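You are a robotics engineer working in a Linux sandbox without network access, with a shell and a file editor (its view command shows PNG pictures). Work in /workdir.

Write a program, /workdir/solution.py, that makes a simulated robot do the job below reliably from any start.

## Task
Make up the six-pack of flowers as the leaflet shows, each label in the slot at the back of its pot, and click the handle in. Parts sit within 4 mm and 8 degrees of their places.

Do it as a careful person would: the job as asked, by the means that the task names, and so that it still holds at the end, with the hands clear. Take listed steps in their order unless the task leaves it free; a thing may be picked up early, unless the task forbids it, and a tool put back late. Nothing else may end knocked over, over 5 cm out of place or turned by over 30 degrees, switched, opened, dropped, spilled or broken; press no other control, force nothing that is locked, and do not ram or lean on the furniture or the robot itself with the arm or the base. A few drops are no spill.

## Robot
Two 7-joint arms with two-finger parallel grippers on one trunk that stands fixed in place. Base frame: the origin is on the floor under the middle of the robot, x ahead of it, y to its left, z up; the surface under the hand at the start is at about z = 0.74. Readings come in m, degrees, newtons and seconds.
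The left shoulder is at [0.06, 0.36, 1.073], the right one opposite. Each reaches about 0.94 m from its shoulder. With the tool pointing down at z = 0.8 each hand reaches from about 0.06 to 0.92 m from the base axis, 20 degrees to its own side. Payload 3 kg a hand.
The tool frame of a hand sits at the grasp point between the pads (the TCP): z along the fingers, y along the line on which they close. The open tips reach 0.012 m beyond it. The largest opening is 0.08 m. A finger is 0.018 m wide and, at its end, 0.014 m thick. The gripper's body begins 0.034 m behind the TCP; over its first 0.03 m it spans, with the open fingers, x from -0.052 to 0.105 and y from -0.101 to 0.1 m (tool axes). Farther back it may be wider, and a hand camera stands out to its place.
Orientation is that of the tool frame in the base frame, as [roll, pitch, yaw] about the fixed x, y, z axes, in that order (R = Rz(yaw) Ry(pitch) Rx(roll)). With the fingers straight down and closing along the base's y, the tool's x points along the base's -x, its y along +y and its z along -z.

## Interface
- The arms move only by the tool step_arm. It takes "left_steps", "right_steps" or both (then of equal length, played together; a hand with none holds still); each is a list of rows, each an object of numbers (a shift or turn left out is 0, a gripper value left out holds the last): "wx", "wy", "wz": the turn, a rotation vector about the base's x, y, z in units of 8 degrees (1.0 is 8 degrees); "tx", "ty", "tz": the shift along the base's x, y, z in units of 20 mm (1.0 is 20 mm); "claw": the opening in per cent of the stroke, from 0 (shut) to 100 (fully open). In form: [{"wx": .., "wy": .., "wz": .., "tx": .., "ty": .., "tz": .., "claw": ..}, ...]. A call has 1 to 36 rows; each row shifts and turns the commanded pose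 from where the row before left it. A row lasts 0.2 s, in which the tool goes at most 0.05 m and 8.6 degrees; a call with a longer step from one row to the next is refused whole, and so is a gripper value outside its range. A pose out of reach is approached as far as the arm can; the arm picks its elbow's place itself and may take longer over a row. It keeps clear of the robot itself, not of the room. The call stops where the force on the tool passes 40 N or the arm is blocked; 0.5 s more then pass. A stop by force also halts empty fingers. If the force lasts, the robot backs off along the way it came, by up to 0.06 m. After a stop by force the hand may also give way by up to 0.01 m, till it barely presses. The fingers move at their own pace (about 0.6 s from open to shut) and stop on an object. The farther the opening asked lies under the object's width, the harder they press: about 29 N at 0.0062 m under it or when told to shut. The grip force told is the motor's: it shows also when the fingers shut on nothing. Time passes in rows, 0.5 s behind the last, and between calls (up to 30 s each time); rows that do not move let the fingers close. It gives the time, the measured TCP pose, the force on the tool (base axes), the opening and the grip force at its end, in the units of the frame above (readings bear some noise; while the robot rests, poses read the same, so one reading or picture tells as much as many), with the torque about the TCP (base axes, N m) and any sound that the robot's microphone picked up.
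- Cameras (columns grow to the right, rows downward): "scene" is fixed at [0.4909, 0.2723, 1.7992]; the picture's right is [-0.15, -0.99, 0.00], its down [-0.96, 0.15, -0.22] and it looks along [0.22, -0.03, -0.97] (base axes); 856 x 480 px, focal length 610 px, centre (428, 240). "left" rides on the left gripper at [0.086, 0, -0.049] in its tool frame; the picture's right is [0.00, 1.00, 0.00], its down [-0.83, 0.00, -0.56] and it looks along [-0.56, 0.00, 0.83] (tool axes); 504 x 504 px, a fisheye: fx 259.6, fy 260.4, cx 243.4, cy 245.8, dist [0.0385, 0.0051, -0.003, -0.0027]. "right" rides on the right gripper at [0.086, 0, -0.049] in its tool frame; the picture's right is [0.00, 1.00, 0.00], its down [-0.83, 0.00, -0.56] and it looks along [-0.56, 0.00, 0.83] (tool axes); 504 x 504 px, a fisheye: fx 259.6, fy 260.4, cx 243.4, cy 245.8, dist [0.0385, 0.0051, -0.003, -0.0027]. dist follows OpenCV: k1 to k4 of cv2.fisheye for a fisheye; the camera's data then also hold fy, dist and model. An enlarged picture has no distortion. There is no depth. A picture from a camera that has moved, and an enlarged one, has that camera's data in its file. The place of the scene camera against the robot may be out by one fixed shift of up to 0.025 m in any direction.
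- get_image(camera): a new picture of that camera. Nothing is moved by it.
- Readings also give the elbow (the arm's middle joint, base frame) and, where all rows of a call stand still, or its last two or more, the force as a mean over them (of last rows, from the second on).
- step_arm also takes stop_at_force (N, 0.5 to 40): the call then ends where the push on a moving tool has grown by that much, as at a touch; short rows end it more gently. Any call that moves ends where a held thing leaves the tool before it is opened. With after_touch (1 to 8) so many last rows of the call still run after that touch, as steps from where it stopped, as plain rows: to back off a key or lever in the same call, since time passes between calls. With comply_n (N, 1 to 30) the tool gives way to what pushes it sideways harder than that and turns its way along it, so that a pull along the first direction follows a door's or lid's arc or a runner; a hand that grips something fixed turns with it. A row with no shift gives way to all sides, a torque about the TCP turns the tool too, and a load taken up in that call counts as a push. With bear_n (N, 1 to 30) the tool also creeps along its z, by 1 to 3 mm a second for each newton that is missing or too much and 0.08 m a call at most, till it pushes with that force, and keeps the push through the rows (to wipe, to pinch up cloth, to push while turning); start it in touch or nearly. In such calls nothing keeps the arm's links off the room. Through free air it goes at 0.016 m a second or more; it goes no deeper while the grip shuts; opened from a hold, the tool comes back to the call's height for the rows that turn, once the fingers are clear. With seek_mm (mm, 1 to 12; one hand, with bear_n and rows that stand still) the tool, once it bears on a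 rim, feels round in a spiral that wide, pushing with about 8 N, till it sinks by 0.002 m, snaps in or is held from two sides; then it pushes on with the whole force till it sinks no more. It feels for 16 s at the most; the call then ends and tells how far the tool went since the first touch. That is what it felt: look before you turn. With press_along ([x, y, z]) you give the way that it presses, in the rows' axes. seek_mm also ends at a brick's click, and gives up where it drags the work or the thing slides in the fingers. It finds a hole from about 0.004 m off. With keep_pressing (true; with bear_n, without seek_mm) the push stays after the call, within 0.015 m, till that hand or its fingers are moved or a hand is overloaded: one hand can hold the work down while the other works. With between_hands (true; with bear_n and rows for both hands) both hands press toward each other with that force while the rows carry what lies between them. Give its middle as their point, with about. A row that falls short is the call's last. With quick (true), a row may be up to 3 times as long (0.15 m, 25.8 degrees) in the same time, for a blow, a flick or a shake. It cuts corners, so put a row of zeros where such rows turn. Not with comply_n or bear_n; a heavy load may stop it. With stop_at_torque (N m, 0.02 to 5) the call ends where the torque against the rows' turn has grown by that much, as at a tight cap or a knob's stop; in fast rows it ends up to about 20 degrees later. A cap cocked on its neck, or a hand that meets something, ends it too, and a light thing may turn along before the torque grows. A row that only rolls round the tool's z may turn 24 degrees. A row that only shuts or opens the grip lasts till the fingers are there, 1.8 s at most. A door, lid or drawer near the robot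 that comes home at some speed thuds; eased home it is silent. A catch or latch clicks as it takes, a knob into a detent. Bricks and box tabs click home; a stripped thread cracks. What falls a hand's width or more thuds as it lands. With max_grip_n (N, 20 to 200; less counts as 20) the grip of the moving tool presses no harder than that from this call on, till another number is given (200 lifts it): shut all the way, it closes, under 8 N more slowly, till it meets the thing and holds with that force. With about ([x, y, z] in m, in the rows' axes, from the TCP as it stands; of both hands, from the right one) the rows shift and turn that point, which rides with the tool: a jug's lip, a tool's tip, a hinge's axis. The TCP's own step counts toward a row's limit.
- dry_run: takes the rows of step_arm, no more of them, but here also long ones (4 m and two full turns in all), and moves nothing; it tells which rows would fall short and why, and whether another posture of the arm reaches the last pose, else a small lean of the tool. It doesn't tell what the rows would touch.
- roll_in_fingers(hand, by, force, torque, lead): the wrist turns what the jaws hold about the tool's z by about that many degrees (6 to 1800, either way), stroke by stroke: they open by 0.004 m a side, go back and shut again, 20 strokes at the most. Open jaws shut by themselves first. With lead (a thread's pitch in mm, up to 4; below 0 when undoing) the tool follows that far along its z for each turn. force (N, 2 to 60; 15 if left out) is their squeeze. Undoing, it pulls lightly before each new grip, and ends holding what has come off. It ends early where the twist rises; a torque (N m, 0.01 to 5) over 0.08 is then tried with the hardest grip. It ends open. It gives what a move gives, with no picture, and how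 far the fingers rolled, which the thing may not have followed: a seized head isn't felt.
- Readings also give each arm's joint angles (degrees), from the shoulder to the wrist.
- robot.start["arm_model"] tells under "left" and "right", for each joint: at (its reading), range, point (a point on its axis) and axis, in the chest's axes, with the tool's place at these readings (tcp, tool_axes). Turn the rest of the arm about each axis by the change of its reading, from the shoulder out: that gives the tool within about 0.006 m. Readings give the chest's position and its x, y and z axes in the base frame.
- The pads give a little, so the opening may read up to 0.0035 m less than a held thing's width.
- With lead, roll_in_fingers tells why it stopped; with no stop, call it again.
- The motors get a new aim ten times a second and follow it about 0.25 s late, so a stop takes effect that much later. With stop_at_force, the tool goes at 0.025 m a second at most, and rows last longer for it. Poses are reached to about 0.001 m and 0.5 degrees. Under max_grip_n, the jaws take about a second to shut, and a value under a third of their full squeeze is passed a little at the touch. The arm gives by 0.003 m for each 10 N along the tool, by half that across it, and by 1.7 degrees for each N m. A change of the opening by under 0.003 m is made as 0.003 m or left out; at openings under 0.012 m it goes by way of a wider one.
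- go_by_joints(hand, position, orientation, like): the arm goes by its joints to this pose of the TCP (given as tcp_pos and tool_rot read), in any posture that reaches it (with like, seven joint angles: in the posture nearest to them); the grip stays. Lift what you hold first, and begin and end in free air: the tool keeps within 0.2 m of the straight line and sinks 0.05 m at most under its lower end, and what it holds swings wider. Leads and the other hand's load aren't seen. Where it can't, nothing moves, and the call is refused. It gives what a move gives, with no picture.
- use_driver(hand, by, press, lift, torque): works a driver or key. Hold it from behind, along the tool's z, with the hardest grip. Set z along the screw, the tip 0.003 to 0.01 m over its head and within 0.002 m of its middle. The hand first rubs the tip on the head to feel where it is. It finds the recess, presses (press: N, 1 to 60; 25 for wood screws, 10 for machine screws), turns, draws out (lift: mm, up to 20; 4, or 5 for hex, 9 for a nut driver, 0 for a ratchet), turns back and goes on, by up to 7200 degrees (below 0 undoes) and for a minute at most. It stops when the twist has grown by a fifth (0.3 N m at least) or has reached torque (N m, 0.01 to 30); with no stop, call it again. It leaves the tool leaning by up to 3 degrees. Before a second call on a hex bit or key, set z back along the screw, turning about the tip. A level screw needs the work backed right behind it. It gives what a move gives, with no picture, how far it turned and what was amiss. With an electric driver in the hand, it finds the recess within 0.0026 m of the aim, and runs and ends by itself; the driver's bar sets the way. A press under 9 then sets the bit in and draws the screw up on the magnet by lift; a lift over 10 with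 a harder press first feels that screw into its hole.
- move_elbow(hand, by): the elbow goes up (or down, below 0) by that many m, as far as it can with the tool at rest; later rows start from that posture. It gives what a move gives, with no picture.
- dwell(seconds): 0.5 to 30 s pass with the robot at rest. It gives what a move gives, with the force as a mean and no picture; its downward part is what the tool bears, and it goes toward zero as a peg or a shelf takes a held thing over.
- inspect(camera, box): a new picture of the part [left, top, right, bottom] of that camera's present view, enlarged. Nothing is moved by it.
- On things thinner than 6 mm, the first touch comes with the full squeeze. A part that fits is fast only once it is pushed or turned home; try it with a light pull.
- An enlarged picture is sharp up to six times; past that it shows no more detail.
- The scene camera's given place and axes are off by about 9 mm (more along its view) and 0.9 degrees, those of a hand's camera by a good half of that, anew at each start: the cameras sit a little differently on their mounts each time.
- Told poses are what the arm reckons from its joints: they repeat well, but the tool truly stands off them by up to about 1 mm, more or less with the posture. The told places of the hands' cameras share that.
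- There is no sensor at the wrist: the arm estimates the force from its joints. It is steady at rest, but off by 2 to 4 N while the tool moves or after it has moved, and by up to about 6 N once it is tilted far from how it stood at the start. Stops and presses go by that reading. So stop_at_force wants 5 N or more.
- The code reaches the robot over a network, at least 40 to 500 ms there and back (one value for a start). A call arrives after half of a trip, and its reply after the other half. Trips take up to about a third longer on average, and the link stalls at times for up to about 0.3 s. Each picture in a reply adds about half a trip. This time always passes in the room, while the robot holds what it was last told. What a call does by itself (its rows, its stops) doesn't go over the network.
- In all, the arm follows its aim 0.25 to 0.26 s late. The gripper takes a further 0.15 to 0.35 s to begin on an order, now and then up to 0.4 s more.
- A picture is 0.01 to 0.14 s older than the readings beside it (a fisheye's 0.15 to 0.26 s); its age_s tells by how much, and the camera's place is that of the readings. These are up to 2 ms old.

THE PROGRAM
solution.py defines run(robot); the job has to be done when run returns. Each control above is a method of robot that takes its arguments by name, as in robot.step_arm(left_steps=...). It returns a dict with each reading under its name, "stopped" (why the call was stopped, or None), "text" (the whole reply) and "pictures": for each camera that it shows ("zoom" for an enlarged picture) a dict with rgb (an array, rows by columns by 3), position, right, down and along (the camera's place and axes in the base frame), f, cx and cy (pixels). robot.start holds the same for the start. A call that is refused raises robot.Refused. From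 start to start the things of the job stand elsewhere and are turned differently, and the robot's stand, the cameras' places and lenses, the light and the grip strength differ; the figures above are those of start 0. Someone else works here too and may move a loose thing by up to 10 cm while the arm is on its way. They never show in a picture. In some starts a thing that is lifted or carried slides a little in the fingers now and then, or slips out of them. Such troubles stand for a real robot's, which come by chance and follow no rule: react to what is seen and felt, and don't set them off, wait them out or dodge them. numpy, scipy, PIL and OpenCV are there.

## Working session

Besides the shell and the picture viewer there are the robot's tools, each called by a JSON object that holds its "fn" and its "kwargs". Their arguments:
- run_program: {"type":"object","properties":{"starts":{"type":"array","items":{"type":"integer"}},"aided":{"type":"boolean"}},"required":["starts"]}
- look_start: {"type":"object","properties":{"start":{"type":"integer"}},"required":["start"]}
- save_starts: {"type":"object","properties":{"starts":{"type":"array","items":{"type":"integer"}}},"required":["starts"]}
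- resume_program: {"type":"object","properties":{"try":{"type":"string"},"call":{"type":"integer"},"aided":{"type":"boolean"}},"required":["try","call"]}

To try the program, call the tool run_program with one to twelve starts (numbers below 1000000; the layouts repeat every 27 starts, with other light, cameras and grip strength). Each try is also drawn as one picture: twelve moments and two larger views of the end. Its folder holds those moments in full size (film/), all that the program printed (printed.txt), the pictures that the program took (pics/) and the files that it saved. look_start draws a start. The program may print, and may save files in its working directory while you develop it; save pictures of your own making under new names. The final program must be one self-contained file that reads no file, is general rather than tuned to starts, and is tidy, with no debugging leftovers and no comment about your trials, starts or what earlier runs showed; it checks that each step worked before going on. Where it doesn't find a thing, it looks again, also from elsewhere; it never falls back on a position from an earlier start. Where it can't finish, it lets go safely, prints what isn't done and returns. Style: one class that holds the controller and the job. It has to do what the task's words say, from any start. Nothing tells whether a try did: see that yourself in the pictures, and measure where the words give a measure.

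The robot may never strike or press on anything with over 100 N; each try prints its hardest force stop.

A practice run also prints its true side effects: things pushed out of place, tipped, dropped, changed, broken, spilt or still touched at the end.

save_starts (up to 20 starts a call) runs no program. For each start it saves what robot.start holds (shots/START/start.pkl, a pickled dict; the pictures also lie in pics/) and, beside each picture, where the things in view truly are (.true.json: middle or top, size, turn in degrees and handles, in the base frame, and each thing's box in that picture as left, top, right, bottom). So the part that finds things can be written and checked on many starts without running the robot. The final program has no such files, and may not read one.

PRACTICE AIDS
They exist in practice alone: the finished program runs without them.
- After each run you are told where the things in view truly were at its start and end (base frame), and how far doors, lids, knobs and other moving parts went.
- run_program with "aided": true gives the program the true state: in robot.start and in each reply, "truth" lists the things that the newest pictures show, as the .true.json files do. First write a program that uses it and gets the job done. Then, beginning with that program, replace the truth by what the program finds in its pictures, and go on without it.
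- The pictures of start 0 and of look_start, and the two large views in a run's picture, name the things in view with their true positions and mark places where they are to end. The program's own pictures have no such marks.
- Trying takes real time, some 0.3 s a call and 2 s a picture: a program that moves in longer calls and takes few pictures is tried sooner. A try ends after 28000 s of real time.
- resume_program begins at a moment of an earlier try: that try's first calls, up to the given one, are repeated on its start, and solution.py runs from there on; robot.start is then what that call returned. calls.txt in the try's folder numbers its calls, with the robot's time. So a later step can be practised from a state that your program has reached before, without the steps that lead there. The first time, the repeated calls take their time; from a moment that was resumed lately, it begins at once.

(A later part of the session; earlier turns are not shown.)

```bash
cd /workdir && cat src/c_parts.py
```

```text
def both_ends(edges):
    return np.vstack([edges, placed(flat(0, 0, 0, 180), edges)])


def rounded_square(half, z):
    side = np.array([[half, -0.77 * half, z], [half, 0.77 * half, z], [0.93 * half, 0.93 * half, z]]) * MM
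    return np.vstack([side @ turn("z", angle).T for angle in (0, 90, 180, 270)])


def rounded(box, radius):
    """Points on the corners of a box whose edges are rounded."""
    ways = np.array([(x, y, z) for x in range(3) for y in range(3) for z in range(3)][1:], float)
    ways = np.unique((ways / norm(ways, axis=1, keepdims=True)).round(6), axis=0)
    signs = np.array([(x, y, z) for x in (-1, 1) for y in (-1, 1) for z in (-1, 1)])[:, None]
    return (box.mean(0) + signs * ((box[1] - box[0]) / 2 + radius * (ways - 1))).reshape(-1, 3)


def boxes(*spans):
    """Boxes as low and high corners, from their spans along x, y and z in millimetres."""
    return np.sort(np.array(spans, float), axis=2).transpose(0, 2, 1) * MM


# The parts' own axes: origin under the middle, x to the back, y to the left.
LUGS = both_ends(np.vstack([outline(oblong(9.4, 4.4, 0, 117), 36, DARKER, 3, 0.2),
                            outline([(16, 111), (16, 127), (-16, 127), (-16, 111)], 36, ANY, 6, 0.2, False)]))
CARRIER = np.vstack([outline(oblong(70, 106), 36, DARKER), outline(oblong(75, 111), 36, ANY, 9), LUGS])
ROWS = (("purple", "yellow", "red"), ("pink", "orange", "white"))
HOLES = {colour: (x, y) for row, x in zip(ROWS, (36, -36)) for colour, y in zip(row, (-72, 0, 72))}
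DECK_HOLES = np.vstack([outline(oblong(23.2, 23.2, *hole), 4, ANY, 8, 0.2) for hole in HOLES.values()])
DECK = np.vstack([outline(oblong(69, 105), 4, ANY, 12), DECK_HOLES])
DECK_CORNERS = np.c_[oblong(0.069, 0.105), np.zeros(4)]
POT_LIP = np.vstack([rounded_square(26, 56), rounded_square(26, 51.7)])
POT_CUP = np.vstack([rounded_square(24.2, 52), rounded_square(19.2, 0)])
POT_RIM = outline(oblong(26, 26), 56, DARKER, 6, 0.18)
SLOT = flat(16.2 * MM, 0, 51 * MM)
SLOT_EDGES = np.vstack([outline(oblong(3.4, 8.5), 0, LIGHTER, 1.5, 0.15),
                        outline(oblong(1.3, 6.1), 0, DARKER, 1.5, 0.2)])
POT_MOUTH = np.vstack([outline(oblong(24, 24), 56, DARKER, 4, 0.15), placed(SLOT, SLOT_EDGES[::2])])
BLOOM = np.array([-4, 0, 99]) * MM
POT_MIDDLE = flat(0, 0, 0.03)
LYING = frame((-0.03, 0, 0.0188), turn("y", 82.2))  # a pot on its side with its plant along x, from the spot under it
BLOCK = np.array([(x, y, z) for x, y in oblong(40, 85) for z in (0, 24)]) * MM
BLOCK_TOP = outline(oblong(40, 85), 24, DARKER, 8)
BLOCK_SLOTS = [flat(x * MM, y * MM, 5 * MM) for x in (-24, 24) for y in (55, 0, -55)]
STAKE, HEAD = (np.array([(x, side * y, z) for x in (-0.8, 0.8) for side in (1, -1) for y, z in profile]) * MM
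               for profile in (((2.5, 0), (5.6, 7), (5.6, 40)), ((5.6, 40), (12, 44), (12, 68), (10, 70))))
HEAD_FACE = np.array([(0, y, z) for y in (-7, -3.5, 0, 3.5, 7) for z in (48, 52, 56, 60, 64)]) * MM
HANDLE_TOP = outline(oblong(9, 121), 149, GREENER, 6)
HANDLE_ENDS = np.array([(0, 117, 0), (0, -117, 0)]) * MM
HUES = {"red": 2, "orange": 20, "yellow": 46, "purple": 264, "pink": 334}
DECK_SEAT, POT_SEAT, HANDLE_SEAT, SOCKET_TOP, SLOT_DEPTH = 0.029, 0.005, 0.005, 0.036, 0.022
GRIP_WIDTHS = {"deck": 0.0245, "pot": 0.052, "label": 0.001, "handle": 0.0175}
GENTLE, FIRM = 20, 200  # the most that a grip may press with, in newtons
SHUT = 0.0001  # an opening under this means that the fingers hold nothing
PLAN_LIMIT = 40.0  # the most that a plan for the pots may cost, counted in moves

# How free a pose is in a fit: of a thing that stands on the table, one that is propped up, and one in the hand.
LEVEL = (0.005, 0.005, 1e-4, 1e-4, 1e-4, 0.15)
STEADY = (0.002, 0.002, 1e-4, 1e-4, 1e-4, 0.004)
PROPPED = (0.005, 0.005, 0.002, 0.01, 0.01, 0.1)
FREE = (0.005, 0.005, 0.005, 0.1, 0.1, 0.1)
TUMBLED = (0.006, 0.006, 0.008, 0.3, 0.3, 0.3)
SLOT_SLACK = (0.003, 0.003, 0.0003, 0.001, 0.001, 0.05)
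HELD_LABEL = (0.001, 0.0005, 0.0001, 0.001, 0.003, 0.003)
SET_LABEL = (0.0005, 0.001, 0.003, 0.05, 0.02, 0.02)
HELD_HANDLE = (0.003, 0.001, 0.002, 0.02, 0.02, 0.01)
IN_PADS = (0.002, 0.0005, 0.002, 0.003, 0.05, 0.005)
YAWS, QUARTERS = np.arange(-60, 61, 3), (0, 90, -90, 180)
SCANS = {"carrier": (CARRIER, 0, LEVEL), "deck": (DECK, 0.016, PROPPED),
         "block": (BLOCK_TOP, 0, LEVEL), "handle": (HANDLE_TOP, HANDLE_SEAT, LEVEL)}
# The share of its edges that a part must show where it is expected; searching, it must show more.
LEAST_SHARE = {"carrier": 0.35, "deck": 0.4, "block": 0.4, "handle": 0.4, "pot": 0.35, "slot": 0.6, "label": 0.4}
STRAY_SHARE = {"deck": 0.55, "handle": 0.5, "label": 0.62}
SURE_SHARE = {"carrier": 0.65, "deck": 0.55, "block": 0.5, "handle": 0.45, "pot": 0.35}

# Rough bodies, for keeping clear of things and for telling what hides what.
BODIES = {
    "pot": boxes([(-26, 26), (-26, 26), (0, 56)], [(-22, 14), (-18, 18), (56, 103)]),
    "carrier": boxes([(-75, 75), (-111, 111), (0, 36)], [(-16, 16), (-127, 127), (0, 36)]),
    "deck": boxes(*[[x, (-105, 105), (0, 4)] for x in ((-69, -59), (-13, 13), (59, 69))],
                  *[[(-69, 69), y, (0, 4)] for y in ((-105, -95), (-49, -23), (23, 49), (95, 105))]),
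    "block": boxes([(-40, 40), (-85, 85), (0, 24)]),
    "labels": boxes([(-25, -20), (-67, 67), (24, 75)], [(23, 28), (-67, 67), (24, 75)]),
    "handle": boxes([(-9, 9), (-121, 121), (138, 149)],
                    [(-9, 9), (113, 121), (0, 138)], [(-9, 9), (-121, -113), (0, 138)]),
    "label": boxes([(-0.2, 0.2), (-4.5, 4.5), (1.5, 42)], [(-0.2, 0.2), (-11, 11), (42, 69)]),
    "stand": boxes([(-25, 25), (-140, 140), (-5, 18)]),
}
HANDLE_PARTS = [rounded(box, 2.2 * MM) for box in BODIES["handle"]]


def hand_body(opening):
    half = opening / MM / 2
    fingers = [[(-9.5, 9.5), (side * half, side * (half + thick)), z]
               for side in (1, -1) for thick, z in ((14.5, (-6.5, 12)), (20, (-15, -6.5)), (26, (-34, -15)))]
    palm = [[(-thick, thick), (-102, 102), z] for thick, z in ((19.5, (-45, -34)), (24, (-70, -45)), (30, (-100, -70)))]
    return boxes(*palm, [(-52, 0), (-16, 16), (-85, -49)], [(20, 105), (-22, 22), (-85, -47)],
                 [(-45, 45), (-45, 45), (-220, -95)], *fingers)


CAMERA_BOX = 4


def skin(body):
    """Points over the tops and halfway down the sides of a body's boxes."""
    points = []
    for low, high in body:
        xs, ys = (np.linspace(a, b, int((b - a) / 0.013) + 2) for a, b in zip(low[:2], high[:2]))
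        points += [(x, y, z) for x in xs for y in ys for z in (high[2], (low[2] + high[2]) / 2)
                   if z == high[2] or x in xs[[0, -1]] or y in ys[[0, -1]]]
    return np.array(points)


SKINS = {kind: skin(body) for kind, body in BODIES.items()}
SKINS["pot"] = np.vstack([skin(BODIES["pot"][:1]), rounded_square(19.2, 0)]
                         + [ring((BLOOM[0], 0, z * MM), radius * MM)
                            for radius, z in ((14, 72), (14, 86), (8, 93), (8, 102))])


def kind_of(name):
    return "pot" if name in HOLES else name.split()[-1]


def fallen(pot):
    return pot[2, 2] < 0.99 or pot[2, 3] > TABLE + 0.012


def span(grip):
    """How wide a pot is between the pads of a grip."""
    return 2 * (POT_LIP @ grip[:3, 1]).max()


def headroom(pose, body):
    """How far a body's lowest corner is above the table."""
    return (body * pose[2, :3]).min(1).sum(1).min() + pose[2, 3] - TABLE


def clearances(pose, body, points):
    """How far each point is from a body, up to 2 cm."""
    local, room = carry(inv(pose), points), np.full(len(points), 0.02)
    close = np.flatnonzero(((local > body.min((0, 1)) - 0.02) & (local < body.max((0, 1)) + 0.02)).all(1))
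    beyond = np.maximum(np.maximum(body[:, :1] - local[close], local[close] - body[:, 1:]), 0)
    room[close] = np.minimum(np.sqrt((beyond ** 2).sum(-1).min(0)), 0.02)
    return room


def cheapest(ways):
    """The one of some ways, each beginning with its cost, that costs least."""
    return min(ways, key=lambda way: way[0], default=(np.inf, None))


def tightness(room):
    """The cost of passing a thing with so little room, counted in moves."""
    return np.where(room > 0.0003, 5 * np.exp(-room / 0.0025), np.inf)


def near_edge(spot):
    """The cost of setting a pot down near the table's front edge, counted in moves."""
    return 8 * max(0.69 - spot[0, 3], 0)


def lean_and_spin(hand, pose):
    """A tool's orientation as a lean (rotation vector) after a spin, counted about the middle of the wrist's range."""
    axis = np.cross(-UP, pose[:3, 2])
    lean = axis / max(norm(axis), 1e-9) * np.arccos(np.clip(-pose[2, 2], -1, 1))
    spin = heading(Rotation.from_rotvec(-lean).as_matrix() @ pose[:3, :3] @ DOWN)
    return lean, wrap(spin + 70 * SIDE[hand]) - 70 * SIDE[hand]


def wrist_of(hand, pose):
    """Where the wrist is from the shoulder, for a pose of the tool."""
    axis = pose[:3, 2]
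    arm = pose[:3, 3] - 0.2074 * axis - SHOULDER[hand]
    across = arm - arm @ axis * axis
    return arm - 0.088 * across / norm(across)


def forearm_pitch(wrist):
    """The angle from the vertical of the line from the elbow down to the wrist."""
    return np.arccos(-wrist[2] / norm(wrist)) - np.arccos(min(1.273 * norm(wrist) + 0.0606 / norm(wrist), 1))


def wrist_balls(hand, pose):
    """The middles of two balls that hold the wrist and the forearm's fork, which bulges toward the other arm."""
    axis, wrist = pose[:3, 2], wrist_of(hand, pose)
    flange, pitch = pose[:3, 3] - 0.2074 * axis, forearm_pitch(wrist) - 0.21
    outward = (flange - SHOULDER[hand] - wrist) / 0.088
    forearm = np.r_[np.sin(pitch) * wrist[:2] / norm(wrist[:2]), -np.cos(pitch)]
    across = forearm - forearm @ axis * axis + (max(-forearm @ outward, 0) + 0.2) * outward
    across /= norm(across)
    return flange - 0.088 * across + np.outer((0, 0.075 * SIDE[hand]), np.cross(axis, across))


def brushing(distance):
    """The cost of a thing so far from the middle of a wrist ball, counted in moves."""
    return np.minimum(4 * np.exp((0.058 - distance) / 0.008), 12)


def stretch(hand, pose):
    """The share of its length that the arm needs for a pose of its tool; over 1 where it can't take the pose."""
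    wrist = wrist_of(hand, pose)
    share = norm(wrist) / 0.7185
    if not 0.35 < share < 1:
        return 2.0
    twist = lean_and_spin(hand, pose)[1] - np.degrees(np.arctan2(wrist[1], wrist[0])) + 57 * SIDE[hand]
    bend = np.arctan2(pose[:2, 2] @ wrist[:2] / norm(wrist[:2]), -pose[2, 2]) - forearm_pitch(wrist)
    return share if abs(twist) < 156 and np.degrees(bend) < 16 else 2.0


def cramped(hand, pose):
    """Whether a pose needs the upper arm nearly upright, where the shoulder may swing right round."""
    wrist = wrist_of(hand, pose)
    return np.hypot(norm(wrist[:2]) - 0.15, wrist[2] - 0.29) < 0.393


def strain(hand, pose, opening, points):
    """The cost of a hand's pose among some things, counted in moves."""
    body = hand_body(opening)
    if pose[2, 2] > -0.4 or stretch(hand, pose) > 0.995 or headroom(pose, body[:CAMERA_BOX + 2]) < 0.003:
        return np.inf
    room = clearances(pose, body, points).min()
    return tightness(room - 0.001) + brushing(cdist(wrist_balls(hand, pose), points).min())


def pot_grips():
    """Tool poses in a pot's axes, with their costs; the first quarter come from the front.

    The hand leans away from the plant, so that the palm passes it, and has its camera on top.
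    """
    grips = []
    for side in QUARTERS:
        for lean, cost in ((20, 0.4), (25, 0.1), (30, 0), (35, 0.02), (40, 0.06), (45, 0.12), (50, 0.25), (55, 0.5)):
            palm_edge = 19.5 * np.cos(np.radians(lean)) - 34 * np.sin(np.radians(lean))
            least = max(palm_edge + 11 + 4 * np.cos(np.radians(side)), 7)
            for further, height in ((0, 55), (0, 59), (6, 55), (6, 59), (19, 55)):
                ahead = min(least + further, 26 if further > 6 else 23)
                pose = flat(0, 0, 0, side) @ frame((-ahead * MM, 0, height * MM), hand_axes(180, lean))
                grips.append((pose, cost + 0.15 * (height > 55) + 0.2 * (side != 0) + 0.04 * (ahead - least)))
    return grips


def rough_grips():
    """Tool poses all round a pot that may lie any way, with their costs; they come in sets, one for each of ROLLS.

    Pads that meet the pot askew roll it about square to themselves, so that it is then held as by the first set.
    """
    grips, palm = [], hand_body(0.08)[:CAMERA_BOX + 1]
    leans = (30, 45, 55, 65, 80, 95, 110, 130, 155)
    for roll, spin, lean, ahead, height in product(ROLLS, (0, 180), leans, (4, 12, 20, 26), (53, 36, 20)):
        pose = flat(0, 0, 0, roll) @ frame((-ahead * MM, 0, height * MM), hand_axes(spin, lean))
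        cost = abs(wrap(roll, 90)) / 12 + 0.03 * (ahead + 53 - height) + 2 ** ((ahead - 17 - height / 6) / 3)
        cost += 3 * tightness(clearances(pose, palm, SKINS["pot"]).min() - 0.004) if cost < 6 else np.inf
        grips.append((pose, cost))
    return grips


ROLLS = range(0, 360, 15)
POT_GRIPS, ROUGH_GRIPS = pot_grips(), rough_grips()
FRONT_GRIPS, SQUARE_GRIPS = POT_GRIPS[:len(POT_GRIPS) // 4], ROUGH_GRIPS[:len(ROUGH_GRIPS) // len(ROLLS)]
# The leans let the hand's camera see past the deck's end, and past the handle's bar to both legs' ends.
DECK_GRIP = frame((0, 0.003, 0.006), hand_axes(-90, 18, 90))
HANDLE_GRIP = frame((0, 0, 0.1435), hand_axes(-90, 25))
LABEL_GRIPS = [frame((0, 0, (73 + 0.07 * lean) * MM), hand_axes(-90, lean, -90)) for lean in range(0, 40, 5)]


# For parts that have slipped out of the hand: a part lying flat, from the spot under its middle, with its head along x.
FLAT = {"deck": np.eye(4), "label": frame((-0.035, 0, 0.0008), turn("y", 90)),
        "handle": frame((-0.075, 0, 0.009), turn("y", 90))}
HALF_TURN = flat(0, 0, 0, 180)
LIFTS = {"deck": (0.004, 0.018, 0.034), "label": (0, 0.022, 0.04, 0.061), "handle": (0.005, 0.03, 0.06, 0.09)}


def pinch_grips(kind):
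    """Tool poses that pinch a flat-lying part from above, each with the part's width there.

    The first two leave room for the other hand at the part's head.
    """
    leans, height, places = (0, 20, 40, 55, -20, -35), 0.009 if kind == "label" else 0.017, []
    if kind == "label":
        places += [(x, 0, spin, 0, 24 if x > 9 else 11) for spin, x in product((0, 180), (-15, -4, 22))]
    if kind == "handle":
        places += [(x, y, spin, lean, 8) for lean, spin, x, y in product(leans, (0, 180), (-10, 45, -55), (117, -117))]
        places += [(68.5, y, spin, lean, 11) for lean, spin, y in product(leans, (90, -90), (0, 80, -80))]
    return [(inv(FLAT[kind]) @ flat(x * MM, y * MM, height, spin) @ frame(rotation=hand_axes(0, -lean)), width * MM)
            for x, y, spin, lean, width in places]


def fingertip_presses():
    """Poses of shut fingertips on a flat label, from the spot under it, with their costs."""
    presses = []
    for x, spin, lean in product((0, 20, -20), range(0, 360, 30), (0, 20, 40, -20)):
        tip = flat(x * MM, 0, 0.0016, spin) @ frame(rotation=hand_axes(180, lean))
        cost = abs(x) / 20 + abs(lean) / 40 + abs(wrap(spin - 90, 180)) / 90
        presses.append((tip @ flat(0.009 * np.sign(lean), 0, -0.012), cost))
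    return presses


PINCHES, PRESSES = {kind: pinch_grips(kind) for kind in FLAT}, fingertip_presses()


def underside(name, pose):
    """The spot under the middle of a part that lies about flat."""
    return pose @ inv(FLAT[kind_of(name)])


def flat_outline(name):
    """The outline of a part that lies flat, as seen from above."""
    if name == "deck":
        return DECK
    if name == "handle":
        side, top, tint = [(63, 113), (-75, 113), (-75, 121), (74, 121)], 16, GREENER
    else:
        hue = HUES.get(name.split()[0])
        side, top = [(-35, 2.5), (-28, 5.6), (5, 5.6), (9, 12), (35, 12)], 1.6
        tint = LIGHTER if hue is None else 0.8 * np.cos(np.radians(hue - np.array([0, 120, 240])))
    return outline([(x, -y) for x, y in side] + side[::-1], top, tint, 6, 0.2)


def above(grasp, height):
    """Where a leaning hand comes from: above the grasp and a little behind it, in the plane between its pads."""
    way = UP - 0.3 * grasp[:3, 2] * (1, 1, 0)
    return shifted(grasp, height * (way - way @ grasp[:3, 1] * grasp[:3, 1]))


def hidden(view, points, bodies):
    """Which points lie behind any of some bodies (each a pose and its boxes), as a view has them."""
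    behind = np.zeros(len(points), bool)
    for pose, body in bodies:
        eye = carry(inv(pose), view["pose"][:3, 3])
        grown = body + np.array([-1.5, 1.5])[:, None] * MM
        crossings = (grown[:, :, None] - eye) / (carry(inv(pose), points) - eye + 1e-12)
        enter, leave = crossings.min(1).max(-1), crossings.max(1).min(-1)
        behind |= ((enter < leave) & (enter > 0) & (enter < 0.97)).any(0)
    return behind


def colour_of(tint):
    """The flower colour that a tint is, or None."""
    hue, saturation, value = cv2.cvtColor(np.float32([[tint]]), cv2.COLOR_RGB2HSV)[0, 0]
    if saturation < 0.22:
        return "white" if value > 0.4 else None
    colour = min(HUES, key=lambda name: abs(wrap(hue - HUES[name])))
    return colour if abs(wrap(hue - HUES[colour])) < 22 and value > (0.12 if colour == "purple" else 0.25) else None


def pot_edges(view, pose):
    eye = carry(inv(pose), view["pose"][:3, 3])
    into_mouth = view["f"] / norm(eye) > 1500 and eye[2] > 0.1 and pose[2, 2] > 0.95
    rows = [POT_MOUTH] if into_mouth else []
    # An edge of the cup that runs close beside the lip would be mistaken for the lip's.
    for part, other, margin in ((POT_LIP, POT_CUP, 0), (POT_CUP, POT_LIP, 8 * into_mouth)):
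        edges = silhouette(view, pose, part, GREYER if into_mouth else DARKER, 0.003)
        hull = cv2.convexHull(project(view, carry(pose, other)).astype(np.float32))
        pixels = project(view, carry(pose, edges[:, :3])).tolist()
        rows.append(edges[[k for k, pixel in enumerate(pixels) if cv2.pointPolygonTest(hull, pixel, True) < -margin]])
    return np.vstack(rows)


def block_edges(view, pose):
    edges = silhouette(view, pose, BLOCK, BROWNER, 0.006)
    return edges[~hidden(view, carry(pose, edges[:, :3]), [(pose, BODIES["labels"])])]


def handle_edges(view, pose):
    rows = []
    for k, part in enumerate(HANDLE_PARTS):
        edges = silhouette(view, pose, part, GREENER, 0.002)
        edges = edges[(edges[:, 2] < 0.025) | (np.arange(len(edges)) % 3 == 0)]
        rows.append(edges[~hidden(view, carry(pose, edges[:, :3]), [(pose, np.delete(BODIES["handle"], k, 0))])])
    edges = np.vstack(rows)
    edges = edges[(edges[:, 2] > 0.146) | (abs(edges[:, 1]) < 0.11) | (edges[:, 2] < 0.134)]
    return edges[norm(carry(inv(view["pose"]) @ pose, edges[:, :3]), axis=1) > 0.08]


def label_edges(view, pose):
    stake, head = (silhouette(view, pose, part, ANY, 0.0015) for part in (STAKE, HEAD))
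    edges = np.vstack([stake[stake[:, 2] < 0.0395], head[head[:, 2] > 0.0405]])
    potted = pose[2, 2] > 0.95 and pose[2, 3] > TABLE + 0.028
    return edges[carry(pose, edges[:, :3])[:, 2] > TABLE + POT_SEAT + SLOT[2, 3]] if potted else edges


EDGES = {"pot": pot_edges, "block": block_edges, "handle": handle_edges, "label": label_edges,
         "carrier": lambda view, pose: CARRIER, "deck": lambda view, pose: DECK, "slot": lambda view, pose: SLOT_EDGES}


def commonest_colour(view, points):
    """The flower colour that most of some points have, or None."""
    colours = [colour_of(tint) for tint in tints(view, points)]
    colour = max(HOLES, key=colours.count)
    return colour if colours.count(colour) > len(colours) / 2 else None


def flower_on(view, pot):
    """The colour of the flower, if a black pot with one stands at a pose."""
    red, green, blue = np.median(tints(view, carry(pot, POT_RIM[:, :3] * (0.93, 0.93, 1))), axis=0)
    if max(red, green, blue) > 0.55 or red - blue > 0.08:
        return None
    petals = np.vstack([ring(BLOOM, 0.005), ring(BLOOM, 0.008)])
    colours = [commonest_colour(view, carry(pot @ flat(0, 0, 0, quarter), petals)) for quarter in QUARTERS]
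    # Seen from the side, the table behind a flower would pass for white petals.
    from_above = view["pose"][2, 3] - pot[2, 3] > 0.85 * gap(view["pose"], pot)
    pale = "white" if "white" in colours and from_above else None
    return next((colour for colour in colours if colour in HUES), pale)


def coloured_like(view, name, pose):
    """Whether a part at a pose has that part's colour."""
    if kind_of(name) == "label":
        return commonest_colour(view, carry(pose, HEAD_FACE)) == name.split()[0]
    if name not in ("block", "handle"):
        return True
    points = carry(pose, SCANS[name][0][:, :3] * ((0.8, 0.9, 1) if name == "block" else (0.4, 0.9, 0.985)))
    red, green, blue = tints(view, points)[inside(view, project(view, points))].T
    fitting = (red > 1.2 * green) & (green > blue) if name == "block" else green > 1.3 * red
    return fitting.sum() >= 0.6 * len(fitting)


def bare(view, spot):
    """Whether a view shows the table's own colour all round a spot."""
    points = np.vstack([ring(spot, 0.02), ring(spot, 0.04)])
    red, _, blue = tints(view, points).T + 1e-3
    return np.mean(inside(view, project(view, points)) & (abs(np.log(blue / red) + 0.05) < 0.1) & (red > 0.45)) > 0.85


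def black_patch(views, centre, radius, height, front):
    """How black, and where, the blackest pot-sized patch behind a front is that no known pot or hand explains."""
    shares = 0
    for view in views:
        grid, colours, shown = plan_view(view, np.r_[centre[:2], TABLE + height], radius, 0.003)
        dark = [body for name, body in view["bodies"].items() if name in HOLES or name in SIDE]
        explained = hidden(view, 2 * grid.reshape(-1, 3) - view["pose"][:3, 3], dark).reshape(shown.shape)
        red, green, blue = (colours / view["white"]).transpose(2, 0, 1)
        black = (green < 0.42) & (abs(red - blue) < 0.08) & (abs(green - blue) < 0.07)
        black &= shown & ~explained & (grid[..., 0] > front)
        shares = shares + cv2.GaussianBlur(black / len(views), (0, 0), 5, borderType=cv2.BORDER_CONSTANT)
    return shares.max(), grid.reshape(-1, 3)[shares.argmax()]


def without(view, names):
    return {**view, "bodies": {name: body for name, body in view["bodies"].items() if name not in names}}


def backed(pose, distance):
    return pose @ flat(0, 0, -distance)


def between(hand, start, goal, pace):
    """The poses on the straight way to a goal, a row apart."""
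    a, b = (np.r_[pose[:3, 3], *lean_and_spin(hand, pose)] for pose in (start, goal))
    angle = np.degrees(norm(b[3:6] - a[3:6])) + abs(b[6] - a[6])
    return [frame(at[:3], Rotation.from_rotvec(at[3:6]).as_matrix() @ turn("z", at[6]) @ DOWN)
            for at in np.linspace(a, b, 1 + int(np.ceil(max(gap(start, goal) / pace, angle / 7.5, 1))))[1:]]


def reachable(hand, pose):
    """A pose in free air, drawn toward the shoulder or away from it as far as the arm needs."""
    way = (pose[:3, 3] - SHOULDER[hand]) * (1, 1, 0)
    drawn = (shifted(pose, sign * share * way) for share in np.arange(0, 0.8, 0.005) for sign in (-1, 1))
    return next((other for other in drawn if stretch(hand, other) < 0.995 and not cramped(hand, other)), pose)


def raised(pose, height):
    return shifted(pose, max(height - pose[2, 3], 0) * UP)


def near(place, pose, distance, degrees):
    return pose is not None and gap(place, pose) < distance and norm(rotvec(place[:3, :3].T @ pose[:3, :3])) < degrees
```

```bash
cd /workdir && cat src/d_arm.py src/f_look.py
```

```text
class SixPack:
    """The controller of both arms and the job.

    A step that can't be finished raises RuntimeError; a move in which a hand loses its load raises InterruptedError.
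    """

    def __init__(self, robot):
        self.robot = robot
        self.now = dict(robot.start)
        self.lens = {hand: robot.start["pictures"][hand] for hand in SIDE}
        self.mount = {hand: inv(self.tool(hand)) @ self.camera_pose(self.lens[hand]) for hand in SIDE}
        self.fix = {hand: np.eye(4) for hand in SIDE}  # a camera's true place against its told one
        self.white = {}                                # the table's colour in each camera
        self.at = {}                                   # where things are
        self.held = {}                                 # what a hand holds, and its pose in the tool's axes
        self.taken_from = {}                           # where a hand took what it holds
        self.origin = {}                               # where each part was first taken
        self.span = {}                                 # how wide that is between the pads
        self.stray = set()                             # the parts that have slipped out of a hand
        self.ground = []                               # spots of the table where a pot may be set aside
        self.slots = {}                                # each label's place in the block
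        self.done = []
        self.working = None
        self.chance = np.random.default_rng(0)

    # Moving

    def tool(self, hand):
        return frame(self.now[hand + "_tcp_pos"], turn("xyz", self.now[hand + "_tool_rot"]))

    def width(self, hand):
        return self.now[hand + "_grip_width"]

    def play(self, hand, rows, **options):
        self.now.update(self.robot.step_arm(**{hand + "_steps": rows}, **options))
        return not self.now["stopped"]

    def move(self, hand, *goals, pace=0.035, opening=None, **options):
        """Goes through poses on straight lines; tells whether the last was reached."""
        path = [self.tool(hand)]
        for goal in goals:
            path += between(hand, path[-1], goal, pace)
        steps = [np.r_[(b[:3, 3] - a[:3, 3]) / 0.02, rotvec(b[:3, :3] @ a[:3, :3].T) / 8]
                 for a, b in zip(path, path[1:])]
        rows = [dict(zip(("tx", "ty", "tz", "wx", "wy", "wz"), step.tolist())) for step in steps] + [{}]
        if opening is not None:
            rows[0]["claw"] = opening / 0.0008
        played = all(self.play(hand, rows[k:k + 36], **options) for k in range(0, len(rows), 36))
        if hand in self.held:
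            empty = self.width(hand) < max(0.65 * self.span[hand] - 0.002, SHUT)
            if empty or "left the tool" in str(self.now["stopped"]):
                raise InterruptedError(hand)
        return played and near(goals[-1], self.tool(hand), 0.006, 3)

    def rise(self, hand, height, **options):
        return self.move(hand, shifted(self.tool(hand), height * UP), **options)

    def travel(self, hand, goal, height=0.92, **options):
        """Clears the other hand away, then crosses over to a pose."""
        if hand != self.working:
            self.park(OTHER[hand])
        self.working = hand
        return self.cross(hand, goal, height, **options)

    def cross(self, hand, goal, least_height, **options):
        """Rises till the hand and its load clear the things, crosses over and comes down to a pose."""
        self.mend_posture(hand)
        start, points, bodies = self.tool(hand), self.obstacles(), [(np.eye(4), hand_body(0.08))]
        if hand in self.held:
            bodies.append((self.held[hand][1], BODIES[kind_of(self.held[hand][0])]))
        for height in np.arange(least_height, 1.07, 0.02):
            corners = start, raised(start, height), raised(goal, height), goal
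            up, over, down = ([reachable(hand, pose) for pose in between(hand, a, b, 0.03)]
                              for a, b in zip(corners, corners[1:]))
            if all((clearances(pose @ offset, body, points) > 0.015).all()
                   for pose in up[-1:] + over for offset, body in bodies):
                break
        arrived = self.move(hand, *up, *over, *down[:-1], goal, pace=0.045, **options)
        return arrived or (not self.now["stopped"] and self.move(hand, goal, stop_at_force=10))

    def mend_posture(self, hand):
        """Keeps the upper arm leaning forward and the elbow up, so that the shoulder never comes to its end."""
        angles = self.now[hand + "_joint angles"]
        if angles[1] < 5:
            pose = reachable(hand, raised(self.tool(hand), 1.02))
            self.rise(hand, pose[2, 3] - self.tool(hand)[2, 3])
            orientation = Rotation.from_matrix(pose[:3, :3]).as_euler("xyz", degrees=True)
            with suppress(self.robot.Refused):
                self.now.update(self.robot.go_by_joints(hand=hand, position=pose[:3, 3].tolist(),
                                                        orientation=orientation.tolist(),
                                                        like=[10, 15, 0, 110, 0, 60, angles[6]]))
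        elif abs(angles[2]) > 40:
            self.now.update(self.robot.move_elbow(hand=hand, by=0.2))

    def park(self, hand):
        axes = self.tool(hand)[:3, :3] if hand in self.held else hand_axes(-140 * SIDE[hand], 10)
        home = reachable(hand, frame((0.64, 0.04 + 0.56 * SIDE[hand], 1.06 if hand in self.held else 0.98), axes))
        if gap(home, self.tool(hand)) > 0.02:
            self.cross(hand, home, 0.95)

    def claw(self, hand, opening, **options):
        self.play(hand, [{"claw": opening / 0.0008}], **options)
        return self.width(hand)

    def grasp(self, hand, name, pose, force, width=None, leeway=0.004, short=0.0):
        """Comes down on a part and shuts the fingers; backs off if the part isn't between them.

        A touch that comes only a little short of the pose is taken for that of what the part lies on.
        """
        start, opening, width = self.tool(hand), self.width(hand), width or GRIP_WIDTHS[kind_of(name)]
        if self.move(hand, pose, stop_at_force=7) or gap(pose, self.tool(hand)) < short:
            if abs(self.claw(hand, 0, max_grip_n=force) - width) < leeway and self.width(hand) > SHUT:
                # The pads centre the part and square it to themselves.
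                off = inv(self.tool(hand)) @ pose
                squared = frame(off[:3, 3] * (1, 0, 1), turn("y", rotvec(off[:3, :3])[1]))
                self.taken_from[hand], self.span[hand] = self.at.pop(name), width
                self.origin.setdefault(name, self.taken_from[hand])
                self.held[hand] = name, squared @ inv(pose) @ self.taken_from[hand]
                return True
            self.claw(hand, opening)
        self.move(hand, start, pace=0.015)
        return False

    def load(self, hand):
        """Where the thing in a hand is."""
        return self.tool(hand) @ self.held[hand][1]

    def tool_for(self, hand, place):
        """The tool's pose that puts the thing in a hand at a place."""
        return place @ inv(self.held[hand][1])

    def release(self, hand, opening):
        self.claw(hand, opening)
        self.at[self.held[hand][0]] = self.load(hand)
        del self.held[hand]

    # Looking

    @staticmethod
    def camera_pose(picture):
        axes = np.column_stack([picture["right"], picture["down"], picture["along"]])
        return frame(picture["position"], Rotation.from_matrix(axes).as_matrix())

    def look(self, hand, points, detail=2.5):
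        """An enlarged picture of some points by a hand's camera, of at most so many pixels a millimetre."""
        lens = self.lens[hand]
        local = carry(inv(self.tool(hand) @ self.mount[hand] @ self.fix[hand]), points)
        rays = local[:, :2] / np.maximum(local[:, 2:], 0.6 * norm(local, axis=1, keepdims=True))
        matrix = np.array([[lens["f"], 0, lens["cx"]], [0, lens["fy"], lens["cy"]], [0, 0, 1]])
        pixels = cv2.fisheye.distortPoints(rays[None], matrix, np.array(lens["dist"], float))[0]
        size = np.array(lens["rgb"].shape[1::-1])
        box = np.r_[np.clip(pixels.min(0) - 3, 0, size - 20), np.clip(pixels.max(0) + 3, 20, size)]
        picture = self.robot.inspect(camera=hand, box=box.tolist())["pictures"]["zoom"]
        scale = min(1.0, detail / MM * norm(local.mean(0)) / picture["f"])
        image = cv2.resize(picture["rgb"].astype(np.float32), None, fx=scale, fy=scale, interpolation=cv2.INTER_AREA)
        image = cv2.GaussianBlur(image, (0, 0), 0.8)
        poses = {**self.at, **{name: self.load(side) for side, (name, _) in self.held.items()}}
        bodies = {name: (pose, BODIES[kind_of(name)]) for name, pose in poses.items()}
        bodies[hand] = self.tool(hand), np.delete(hand_body(self.width(hand)), CAMERA_BOX, 0)
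        bodies[OTHER[hand]] = self.tool(OTHER[hand]), hand_body(self.width(OTHER[hand]))
        if hand not in self.white:
            self.white[hand] = table_white(image)
        told = self.camera_pose(picture)
        return {"hand": hand, "told": told, "pose": told @ self.fix[hand], "f": scale * picture["f"], "image": image,
                "centre": scale * np.array([picture["cx"], picture["cy"]]) - 0.5,
                "white": self.white[hand], "bodies": bodies}

    def stance(self, hand, target, distance, axes):
        """The pose of a tool with given axes whose camera points at a target from a distance."""
        camera = frame(rotation=axes) @ self.mount[hand]
        return reachable(hand, frame(target - distance * camera[:3, 2] - camera[:3, 3], axes))

    def view_from(self, hand, target, radius, distance, spin=180, lean=30, detail=2.5):
        self.travel(hand, self.stance(hand, target, distance, hand_axes(spin, lean)), 0.97)
        return self.look(hand, ring(target, radius), detail)

    def edges_of(self, name):
        """For fit: the edges of a part that a view shows."""
        joined = {"carrier": ["deck"] * ("deck" in self.done), "deck": ["carrier", "empty deck"],
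                  "block": ["block labels"] + [colour + " label" for colour in self.slots],
                  "handle": ["handle stand"], "slot": name.split()[:1], "label": name.split()[:1], "pot": []}
        own = [name, *joined[kind_of(name)]]

        def shape(view, pose):
            edges = EDGES[kind_of(name)](view, pose)
            if name == "carrier" and "deck" in self.done:
                edges = np.vstack([edges, placed(flat(0, 0, DECK_SEAT), DECK_HOLES)])
            points = carry(pose, edges[:, :3])
            others = [body for other, body in view["bodies"].items() if other not in own]
            edges = edges[inside(view, project(view, points)) & ~hidden(view, points, others)]
            return edges if len(edges) >= 10 else edges[:0]
        return shape

    def fits(self, views, name, guesses, slack, pivot=np.eye(4), reaches=REACHES):
        """The fits of a part to some views from some guesses, the best first; slack is about a pivot on the part."""
        edges, held, fits = self.edges_of(name), name in dict(self.held.values()), []

        def shape(view, pose):
            return placed(inv(pivot), edges(view, pose @ inv(pivot)))

        for guess in guesses:
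            pose, share = fit(views, shape, guess @ pivot, slack, reaches)
            fits.append((pose @ inv(pivot), share * (held or coloured_like(views[0], name, pose @ inv(pivot)))))
        return sorted(fits, key=lambda found: -found[1])

    def match(self, views, name, guesses, slack, pivot=np.eye(4), least=LEAST_SHARE, reaches=REACHES):
        """The pose of a part's best fit, or None if too few of its edges are met."""
        pose, share = self.fits(views, name, guesses, slack, pivot, reaches)[0]
        return self.fits(views, name, [pose], slack, pivot, (3, 2))[0][0] if share >= least[kind_of(name)] else None

    def sight(self, view, name, radius):
        """A part that stands within a radius of where it is taken to be, or None; notes its pose."""
        edges, slack = (POT_RIM, LEVEL) if name in HOLES else SCANS[name][::2]
        known = self.at[name]
        if name in HOLES and fallen(known):
            guesses = [known] + [shifted(known, by) for by in ring((0, 0, 0), radius / 2, 8)]
            seen = self.match([view], name, guesses, LEVEL, inv(known) @ frame(known[:3, 3]))
            return known if near(known, seen, 0.007, 9) else None
        guesses = scan(view, edges, known[:3, 3], radius, heading(known) + np.arange(-9, 10, 3), 0.001, 1)
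        return self.note(name, self.match([view], name, [known] + guesses, slack))

    def note(self, name, pose):
        """Notes where a part was seen, and with it what it carries."""
        if pose is not None:
            if name == "carrier":
                pose = levelled(pose)
                self.at.update({part: pose @ inv(self.at[name]) @ self.at[part] for part in self.done})
            if name in HOLES and not fallen(pose):
                sunk = min(gap(pose, self.seat(hole)) for hole in HOLES) < 0.012
                pose = flat(*pose[:2, 3], TABLE + POT_SEAT * sunk, heading(pose))
            if name == "block":
                self.at.update({colour + " label": pose @ slot for colour, slot in self.slots.items()})
                if "block labels" in self.at or name not in self.at:
                    self.at["block labels"] = pose
            if name == "handle":
                self.at["handle stand"] = pose
            self.at[name] = pose
        return pose

    def find_carrier(self, view, centre, radius):
        """The carrier in a picture of a camera whose own place isn't yet known well."""
        guesses = [guess for lift in (-0.01, 0, 0.01)
                   for guess in scan(view, CARRIER, np.r_[centre[:2], TABLE + lift], radius, YAWS, keep=2)]
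        return self.match([view], "carrier", guesses, (0.01, 0.01, 0.01, 0.04, 0.04, 0.05), least=SURE_SHARE)

    def views_round(self, hand, target, radius, distance, detail, missing):
        return [without(self.view_from(hand, target, radius, distance, spin * SIDE[hand], lean, detail), missing)
                for spin, lean in ((0, 0), (-90, 0), (180, 30))]

    def match_tumbled(self, views, name, guesses, pivot, least):
        """The best fit of a part that may lie any way, or None; the better fits are shaken and fitted again.

        A pose in which most of the part would be hidden counts for less, and one under the table for nothing.
        """
        def in_sight(pose):
            if headroom(pose, BODIES[kind_of(name)]) < -0.012:
                return 0.0
            counts = [(len(self.edges_of(name)(view, pose)), len(EDGES[kind_of(name)](view, pose))) for view in views]
            return min(np.divide(*np.sum(counts, axis=0)) / 0.6, 1)

        for keep, reaches in ((15, WIDE_REACHES), (6, REACHES), (1, REACHES)):
            fits = self.fits(views, name, guesses, TUMBLED, pivot, reaches)[:60]
            best = sorted(((pose, share * in_sight(pose)) for pose, share in fits), key=lambda found: -found[1])[:keep]
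            guesses = [pose @ pivot @ nudge(self.chance.normal(0, (0.005,) * 3 + (0.12,) * 3) * (k > 0)) @ inv(pivot)
                       for pose, _ in best for k in range(120 // keep)]
        return best[0][0] if best[0][1] >= least else None

    def find_fallen(self, view, missing, centre, radius):
        """A pot that lies or leans within a radius of a centre, or None: a black patch, seen again from three sides."""
        front = min(x for x, _ in self.ground) - 0.04
        blackness, spot = black_patch([without(view, missing)], centre, radius, 0.03, front)
        if blackness < 0.62:
            return None
        views = self.views_round(view["hand"], spot, 0.11, 0.28, 1.0, missing)
        patches = [black_patch(views, spot, 0.07, height, front) for height in np.arange(0.025, 0.1, 0.005)]
        guesses = [flat(*patches[0][1][:2], TABLE, yaw) @ LYING for yaw in range(0, 360, 15)]
        pot = self.match(views, "any pot", guesses, LEVEL, inv(LYING), {"pot": 0.72}, WIDE_REACHES)
        if pot is not None:
            return pot
        middle = max(patches, key=lambda patch: patch[0])[1]
        guesses = [frame(middle + 0.012 * (k % 3 - 1) * UP, axes) @ inv(POT_MIDDLE)
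                   for k, axes in enumerate(Rotation.random(300, self.chance).as_matrix())]
        return self.match_tumbled(views, "any pot", guesses, POT_MIDDLE, 0.58)

    def spot_stray(self, views, name, centre, radius):
        """A part that lies or leans within a radius of a centre, or None."""
        kind = kind_of(name)
        step, cell = (8, 0.002) if kind == "label" else (4, 0.004)
        guesses = [guess @ FLAT[kind] for view, lift in product(views, LIFTS[kind])
                   for guess in scan(view, flat_outline(name), centre + lift * UP, radius, range(0, 360, step), cell, 4)]
        if kind == "label":
            slots = [self.at["block"] @ slot for slot in BLOCK_SLOTS] + [self.label_seat(name.split()[0])]
            guesses += [guess @ frame((0, 0, 0.055), turn("y", -45)) @ flat(0, 0, -0.055) for guess in guesses]
            guesses += [slot @ frame((0, 0, z), turn("x", lean))
                        for slot, z, lean in product(slots, (0, 0.008), (-22, 0, 22))]
        if kind == "handle":
            guesses += [guess for view in views for guess in scan(view, HANDLE_TOP, centre, radius, YAWS, 0.004)]
        return self.match_tumbled(views, name, guesses, inv(FLAT[kind]), STRAY_SHARE[kind])

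    def find_stray(self, name):
        """Looks for a part that has slipped out of the hand, where it was lost and round about, and notes its pose."""
        kind = kind_of(name)
        last, radius = underside(name, self.at.pop(name))[:2, 3], 0.11 if kind == "label" else 0.19
        for offset in ((0, 0), (0.6, 0), (-0.5, -1.2), (-0.5, 1.2), (0.8, -1.2), (0.8, 1.2), (-1, 0), (1.4, 0)):
            centre = np.r_[last + radius * np.array(offset), TABLE]
            hand = "left" if centre[1] > -0.1 else "right"
            views = self.views_round(hand, centre, 1.4 * radius, 0.1 + 1.7 * radius, 0.18 / radius, [])
            pose = self.spot_stray(views, name, centre, radius)
            if pose is not None:
                size = 0.05 if kind == "label" else 0.16
                views = self.views_round(hand, underside(name, pose)[:3, 3], size, 0.14 + size, 0.15 / size, [])
                pose = self.match_tumbled(views, name, [pose], inv(FLAT[kind]), STRAY_SHARE[kind])
            if pose is not None:
                # Either face may lie on top.
                over = frame((0, 0, 0.004), turn("x", 180)) if kind == "deck" else HALF_TURN
                pose = pose if underside(name, pose)[2, 2] > 0 else pose @ over
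                level = levelled(underside(name, pose))
                if near(level, underside(name, pose), 0.003, 12):
                    pose = self.fits(views, name, [level @ FLAT[kind]], LEVEL, inv(FLAT[kind]))[0][0]
                self.at[name] = pose
                return
        raise RuntimeError(f"the {name} slipped out of the hand and was not found again")

    def calibrate(self, hand, stances):
        """Works out how a hand's camera sits on its mount, from pictures of the carrier in several stances."""
        sightings = []
        for spin, lean in stances:
            centre = self.at["carrier"][:3, 3]
            view = self.view_from(hand, centre + SOCKET_TOP * UP, 0.16, 0.3, spin, lean)
            seen = self.find_carrier(view, centre, 0.04)
            if seen is None:
                return False
            sightings.append((view["told"], inv(seen) @ view["pose"]))
        known = self.at["carrier"]

        def misses(values):
            rows = [values[:6] / 0.007, values[6:] / ((1, 1, 1) if hand == "left" else (0.0005, 0.0005, 0.002))]
            for told, camera in sightings:
                error = inv(told @ nudge(values[:6])) @ carrier(values) @ camera
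                rows += [error[:3, 3] / 0.0006, rotvec(error[:3, :3]) / 0.12]
            return np.concatenate(rows)

        def carrier(values):
            return flat(*known[:2, 3] + values[6:8], TABLE, heading(known) + np.degrees(values[8]))

        result = least_squares(misses, np.zeros(9), x_scale=0.01)
        if abs(result.fun[9:]).max() > 6:
            return False
        self.fix[hand] = nudge(result.x[:6])
        if hand == "left":
            self.at["carrier"] = carrier(result.x)
        return True

    def find_pots(self, view, centre, radius):
        """The pots that stand within a radius of a centre, by their flowers' colours."""
        guesses = scan(view, POT_RIM, np.r_[centre[:2], TABLE], radius, np.arange(-45, 45, 6), keep=14)
        fits = [fit([view], self.edges_of("any pot"), guess, LEVEL) for guess in guesses]
        found, carrier = {}, carry(self.at["carrier"], SKINS["carrier"])
        for pose, share in sorted(fits, key=lambda found: found[1]):
            colour = flower_on(view, pose) if share > SURE_SHARE["pot"] else None
            if colour is None or (gap(self.at.get(colour, pose), pose) > 0.3 and share < 0.6):
                continue
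            in_hole = min(gap(pose, self.seat(hole)) for hole in HOLES) < 0.008
            if in_hole or (clearances(pose, BODIES["pot"][:1] * 0.7, carrier) > 0).all():
                facing = heading(self.at.get(colour, np.eye(4)))
                found[colour] = pose @ flat(0, 0, 0, 90 * round((facing - heading(pose)) / 90))
        return found

    def note_parts(self, view, names, centre, radius):
        """Finds parts within a radius of a centre and notes where they are; returns the names of those not found."""
        view = without(view, names)
        found = self.find_pots(view, centre, radius) if set(names) & set(HOLES) else {}
        for name in set(names) & set(SCANS):
            edges, lift, slack = SCANS[name]
            guesses = scan(view, edges, np.r_[centre[:2], TABLE + lift], radius, YAWS, keep=5)
            found[name] = self.match([view], name, guesses, slack, least=SURE_SHARE)
        missing = [name for name in names if self.note(name, found.get(name)) is None]
        while lost := set(missing) & set(HOLES) & set(self.at):
            view["bodies"].update({name: (self.at[name], BODIES[kind_of(name)]) for name in set(names) - set(missing)})
            if (pot := self.find_fallen(view, missing, centre, radius)) is None:
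                break
            colour = min(lost, key=lambda name: gap(self.at[name], pot))
            self.note(colour, pot)
            missing.remove(colour)
        return missing

    def search(self, names, centre):
        """Looks for parts round a centre, where they last were, then all over the table; returns the first view."""
        stances = [(None, 180, 30), (None, 160, 25), (None, -90, 0), (None, 180, 30)]
        stances += [(y, 180, 30) for y in sorted((-0.3, -0.1, 0.1, 0.3, 0.5), key=lambda y: abs(y - centre[1]))]
        views = []
        for y, spin, lean in stances:
            if y is not None:
                centre = 0.74, y
            elif views and names[0] in self.at:
                centre = self.at[names[0]][:2, 3]
            hand = "left" if centre[1] > 0.04 else "right"
            hand, distance = OTHER[hand] if hand in self.held else hand, 0.36 if views else 0.46
            target = np.r_[centre[:2], TABLE]
            views.append(self.view_from(hand, target, 0.65 * distance, distance, spin * SIDE[hand], lean))
            names = self.note_parts(views[-1], names, centre, 0.56 * distance)
            if not names:
                return views[0]
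        raise RuntimeError("not found: " + ", ".join(names))

    def turn_of_pot(self, view, colour):
        """Turns a pot's noted pose by quarters till its slot is where the picture shows it; tells if it was seen."""
        for quarter in QUARTERS:
            pot = self.at[colour] @ flat(0, 0, 0, quarter)
            if near(pot @ SLOT, self.match([view], colour + " slot", [pot @ SLOT], SLOT_SLACK), 0.003, 6):
                self.at[colour] = pot
                return True
        return False
```

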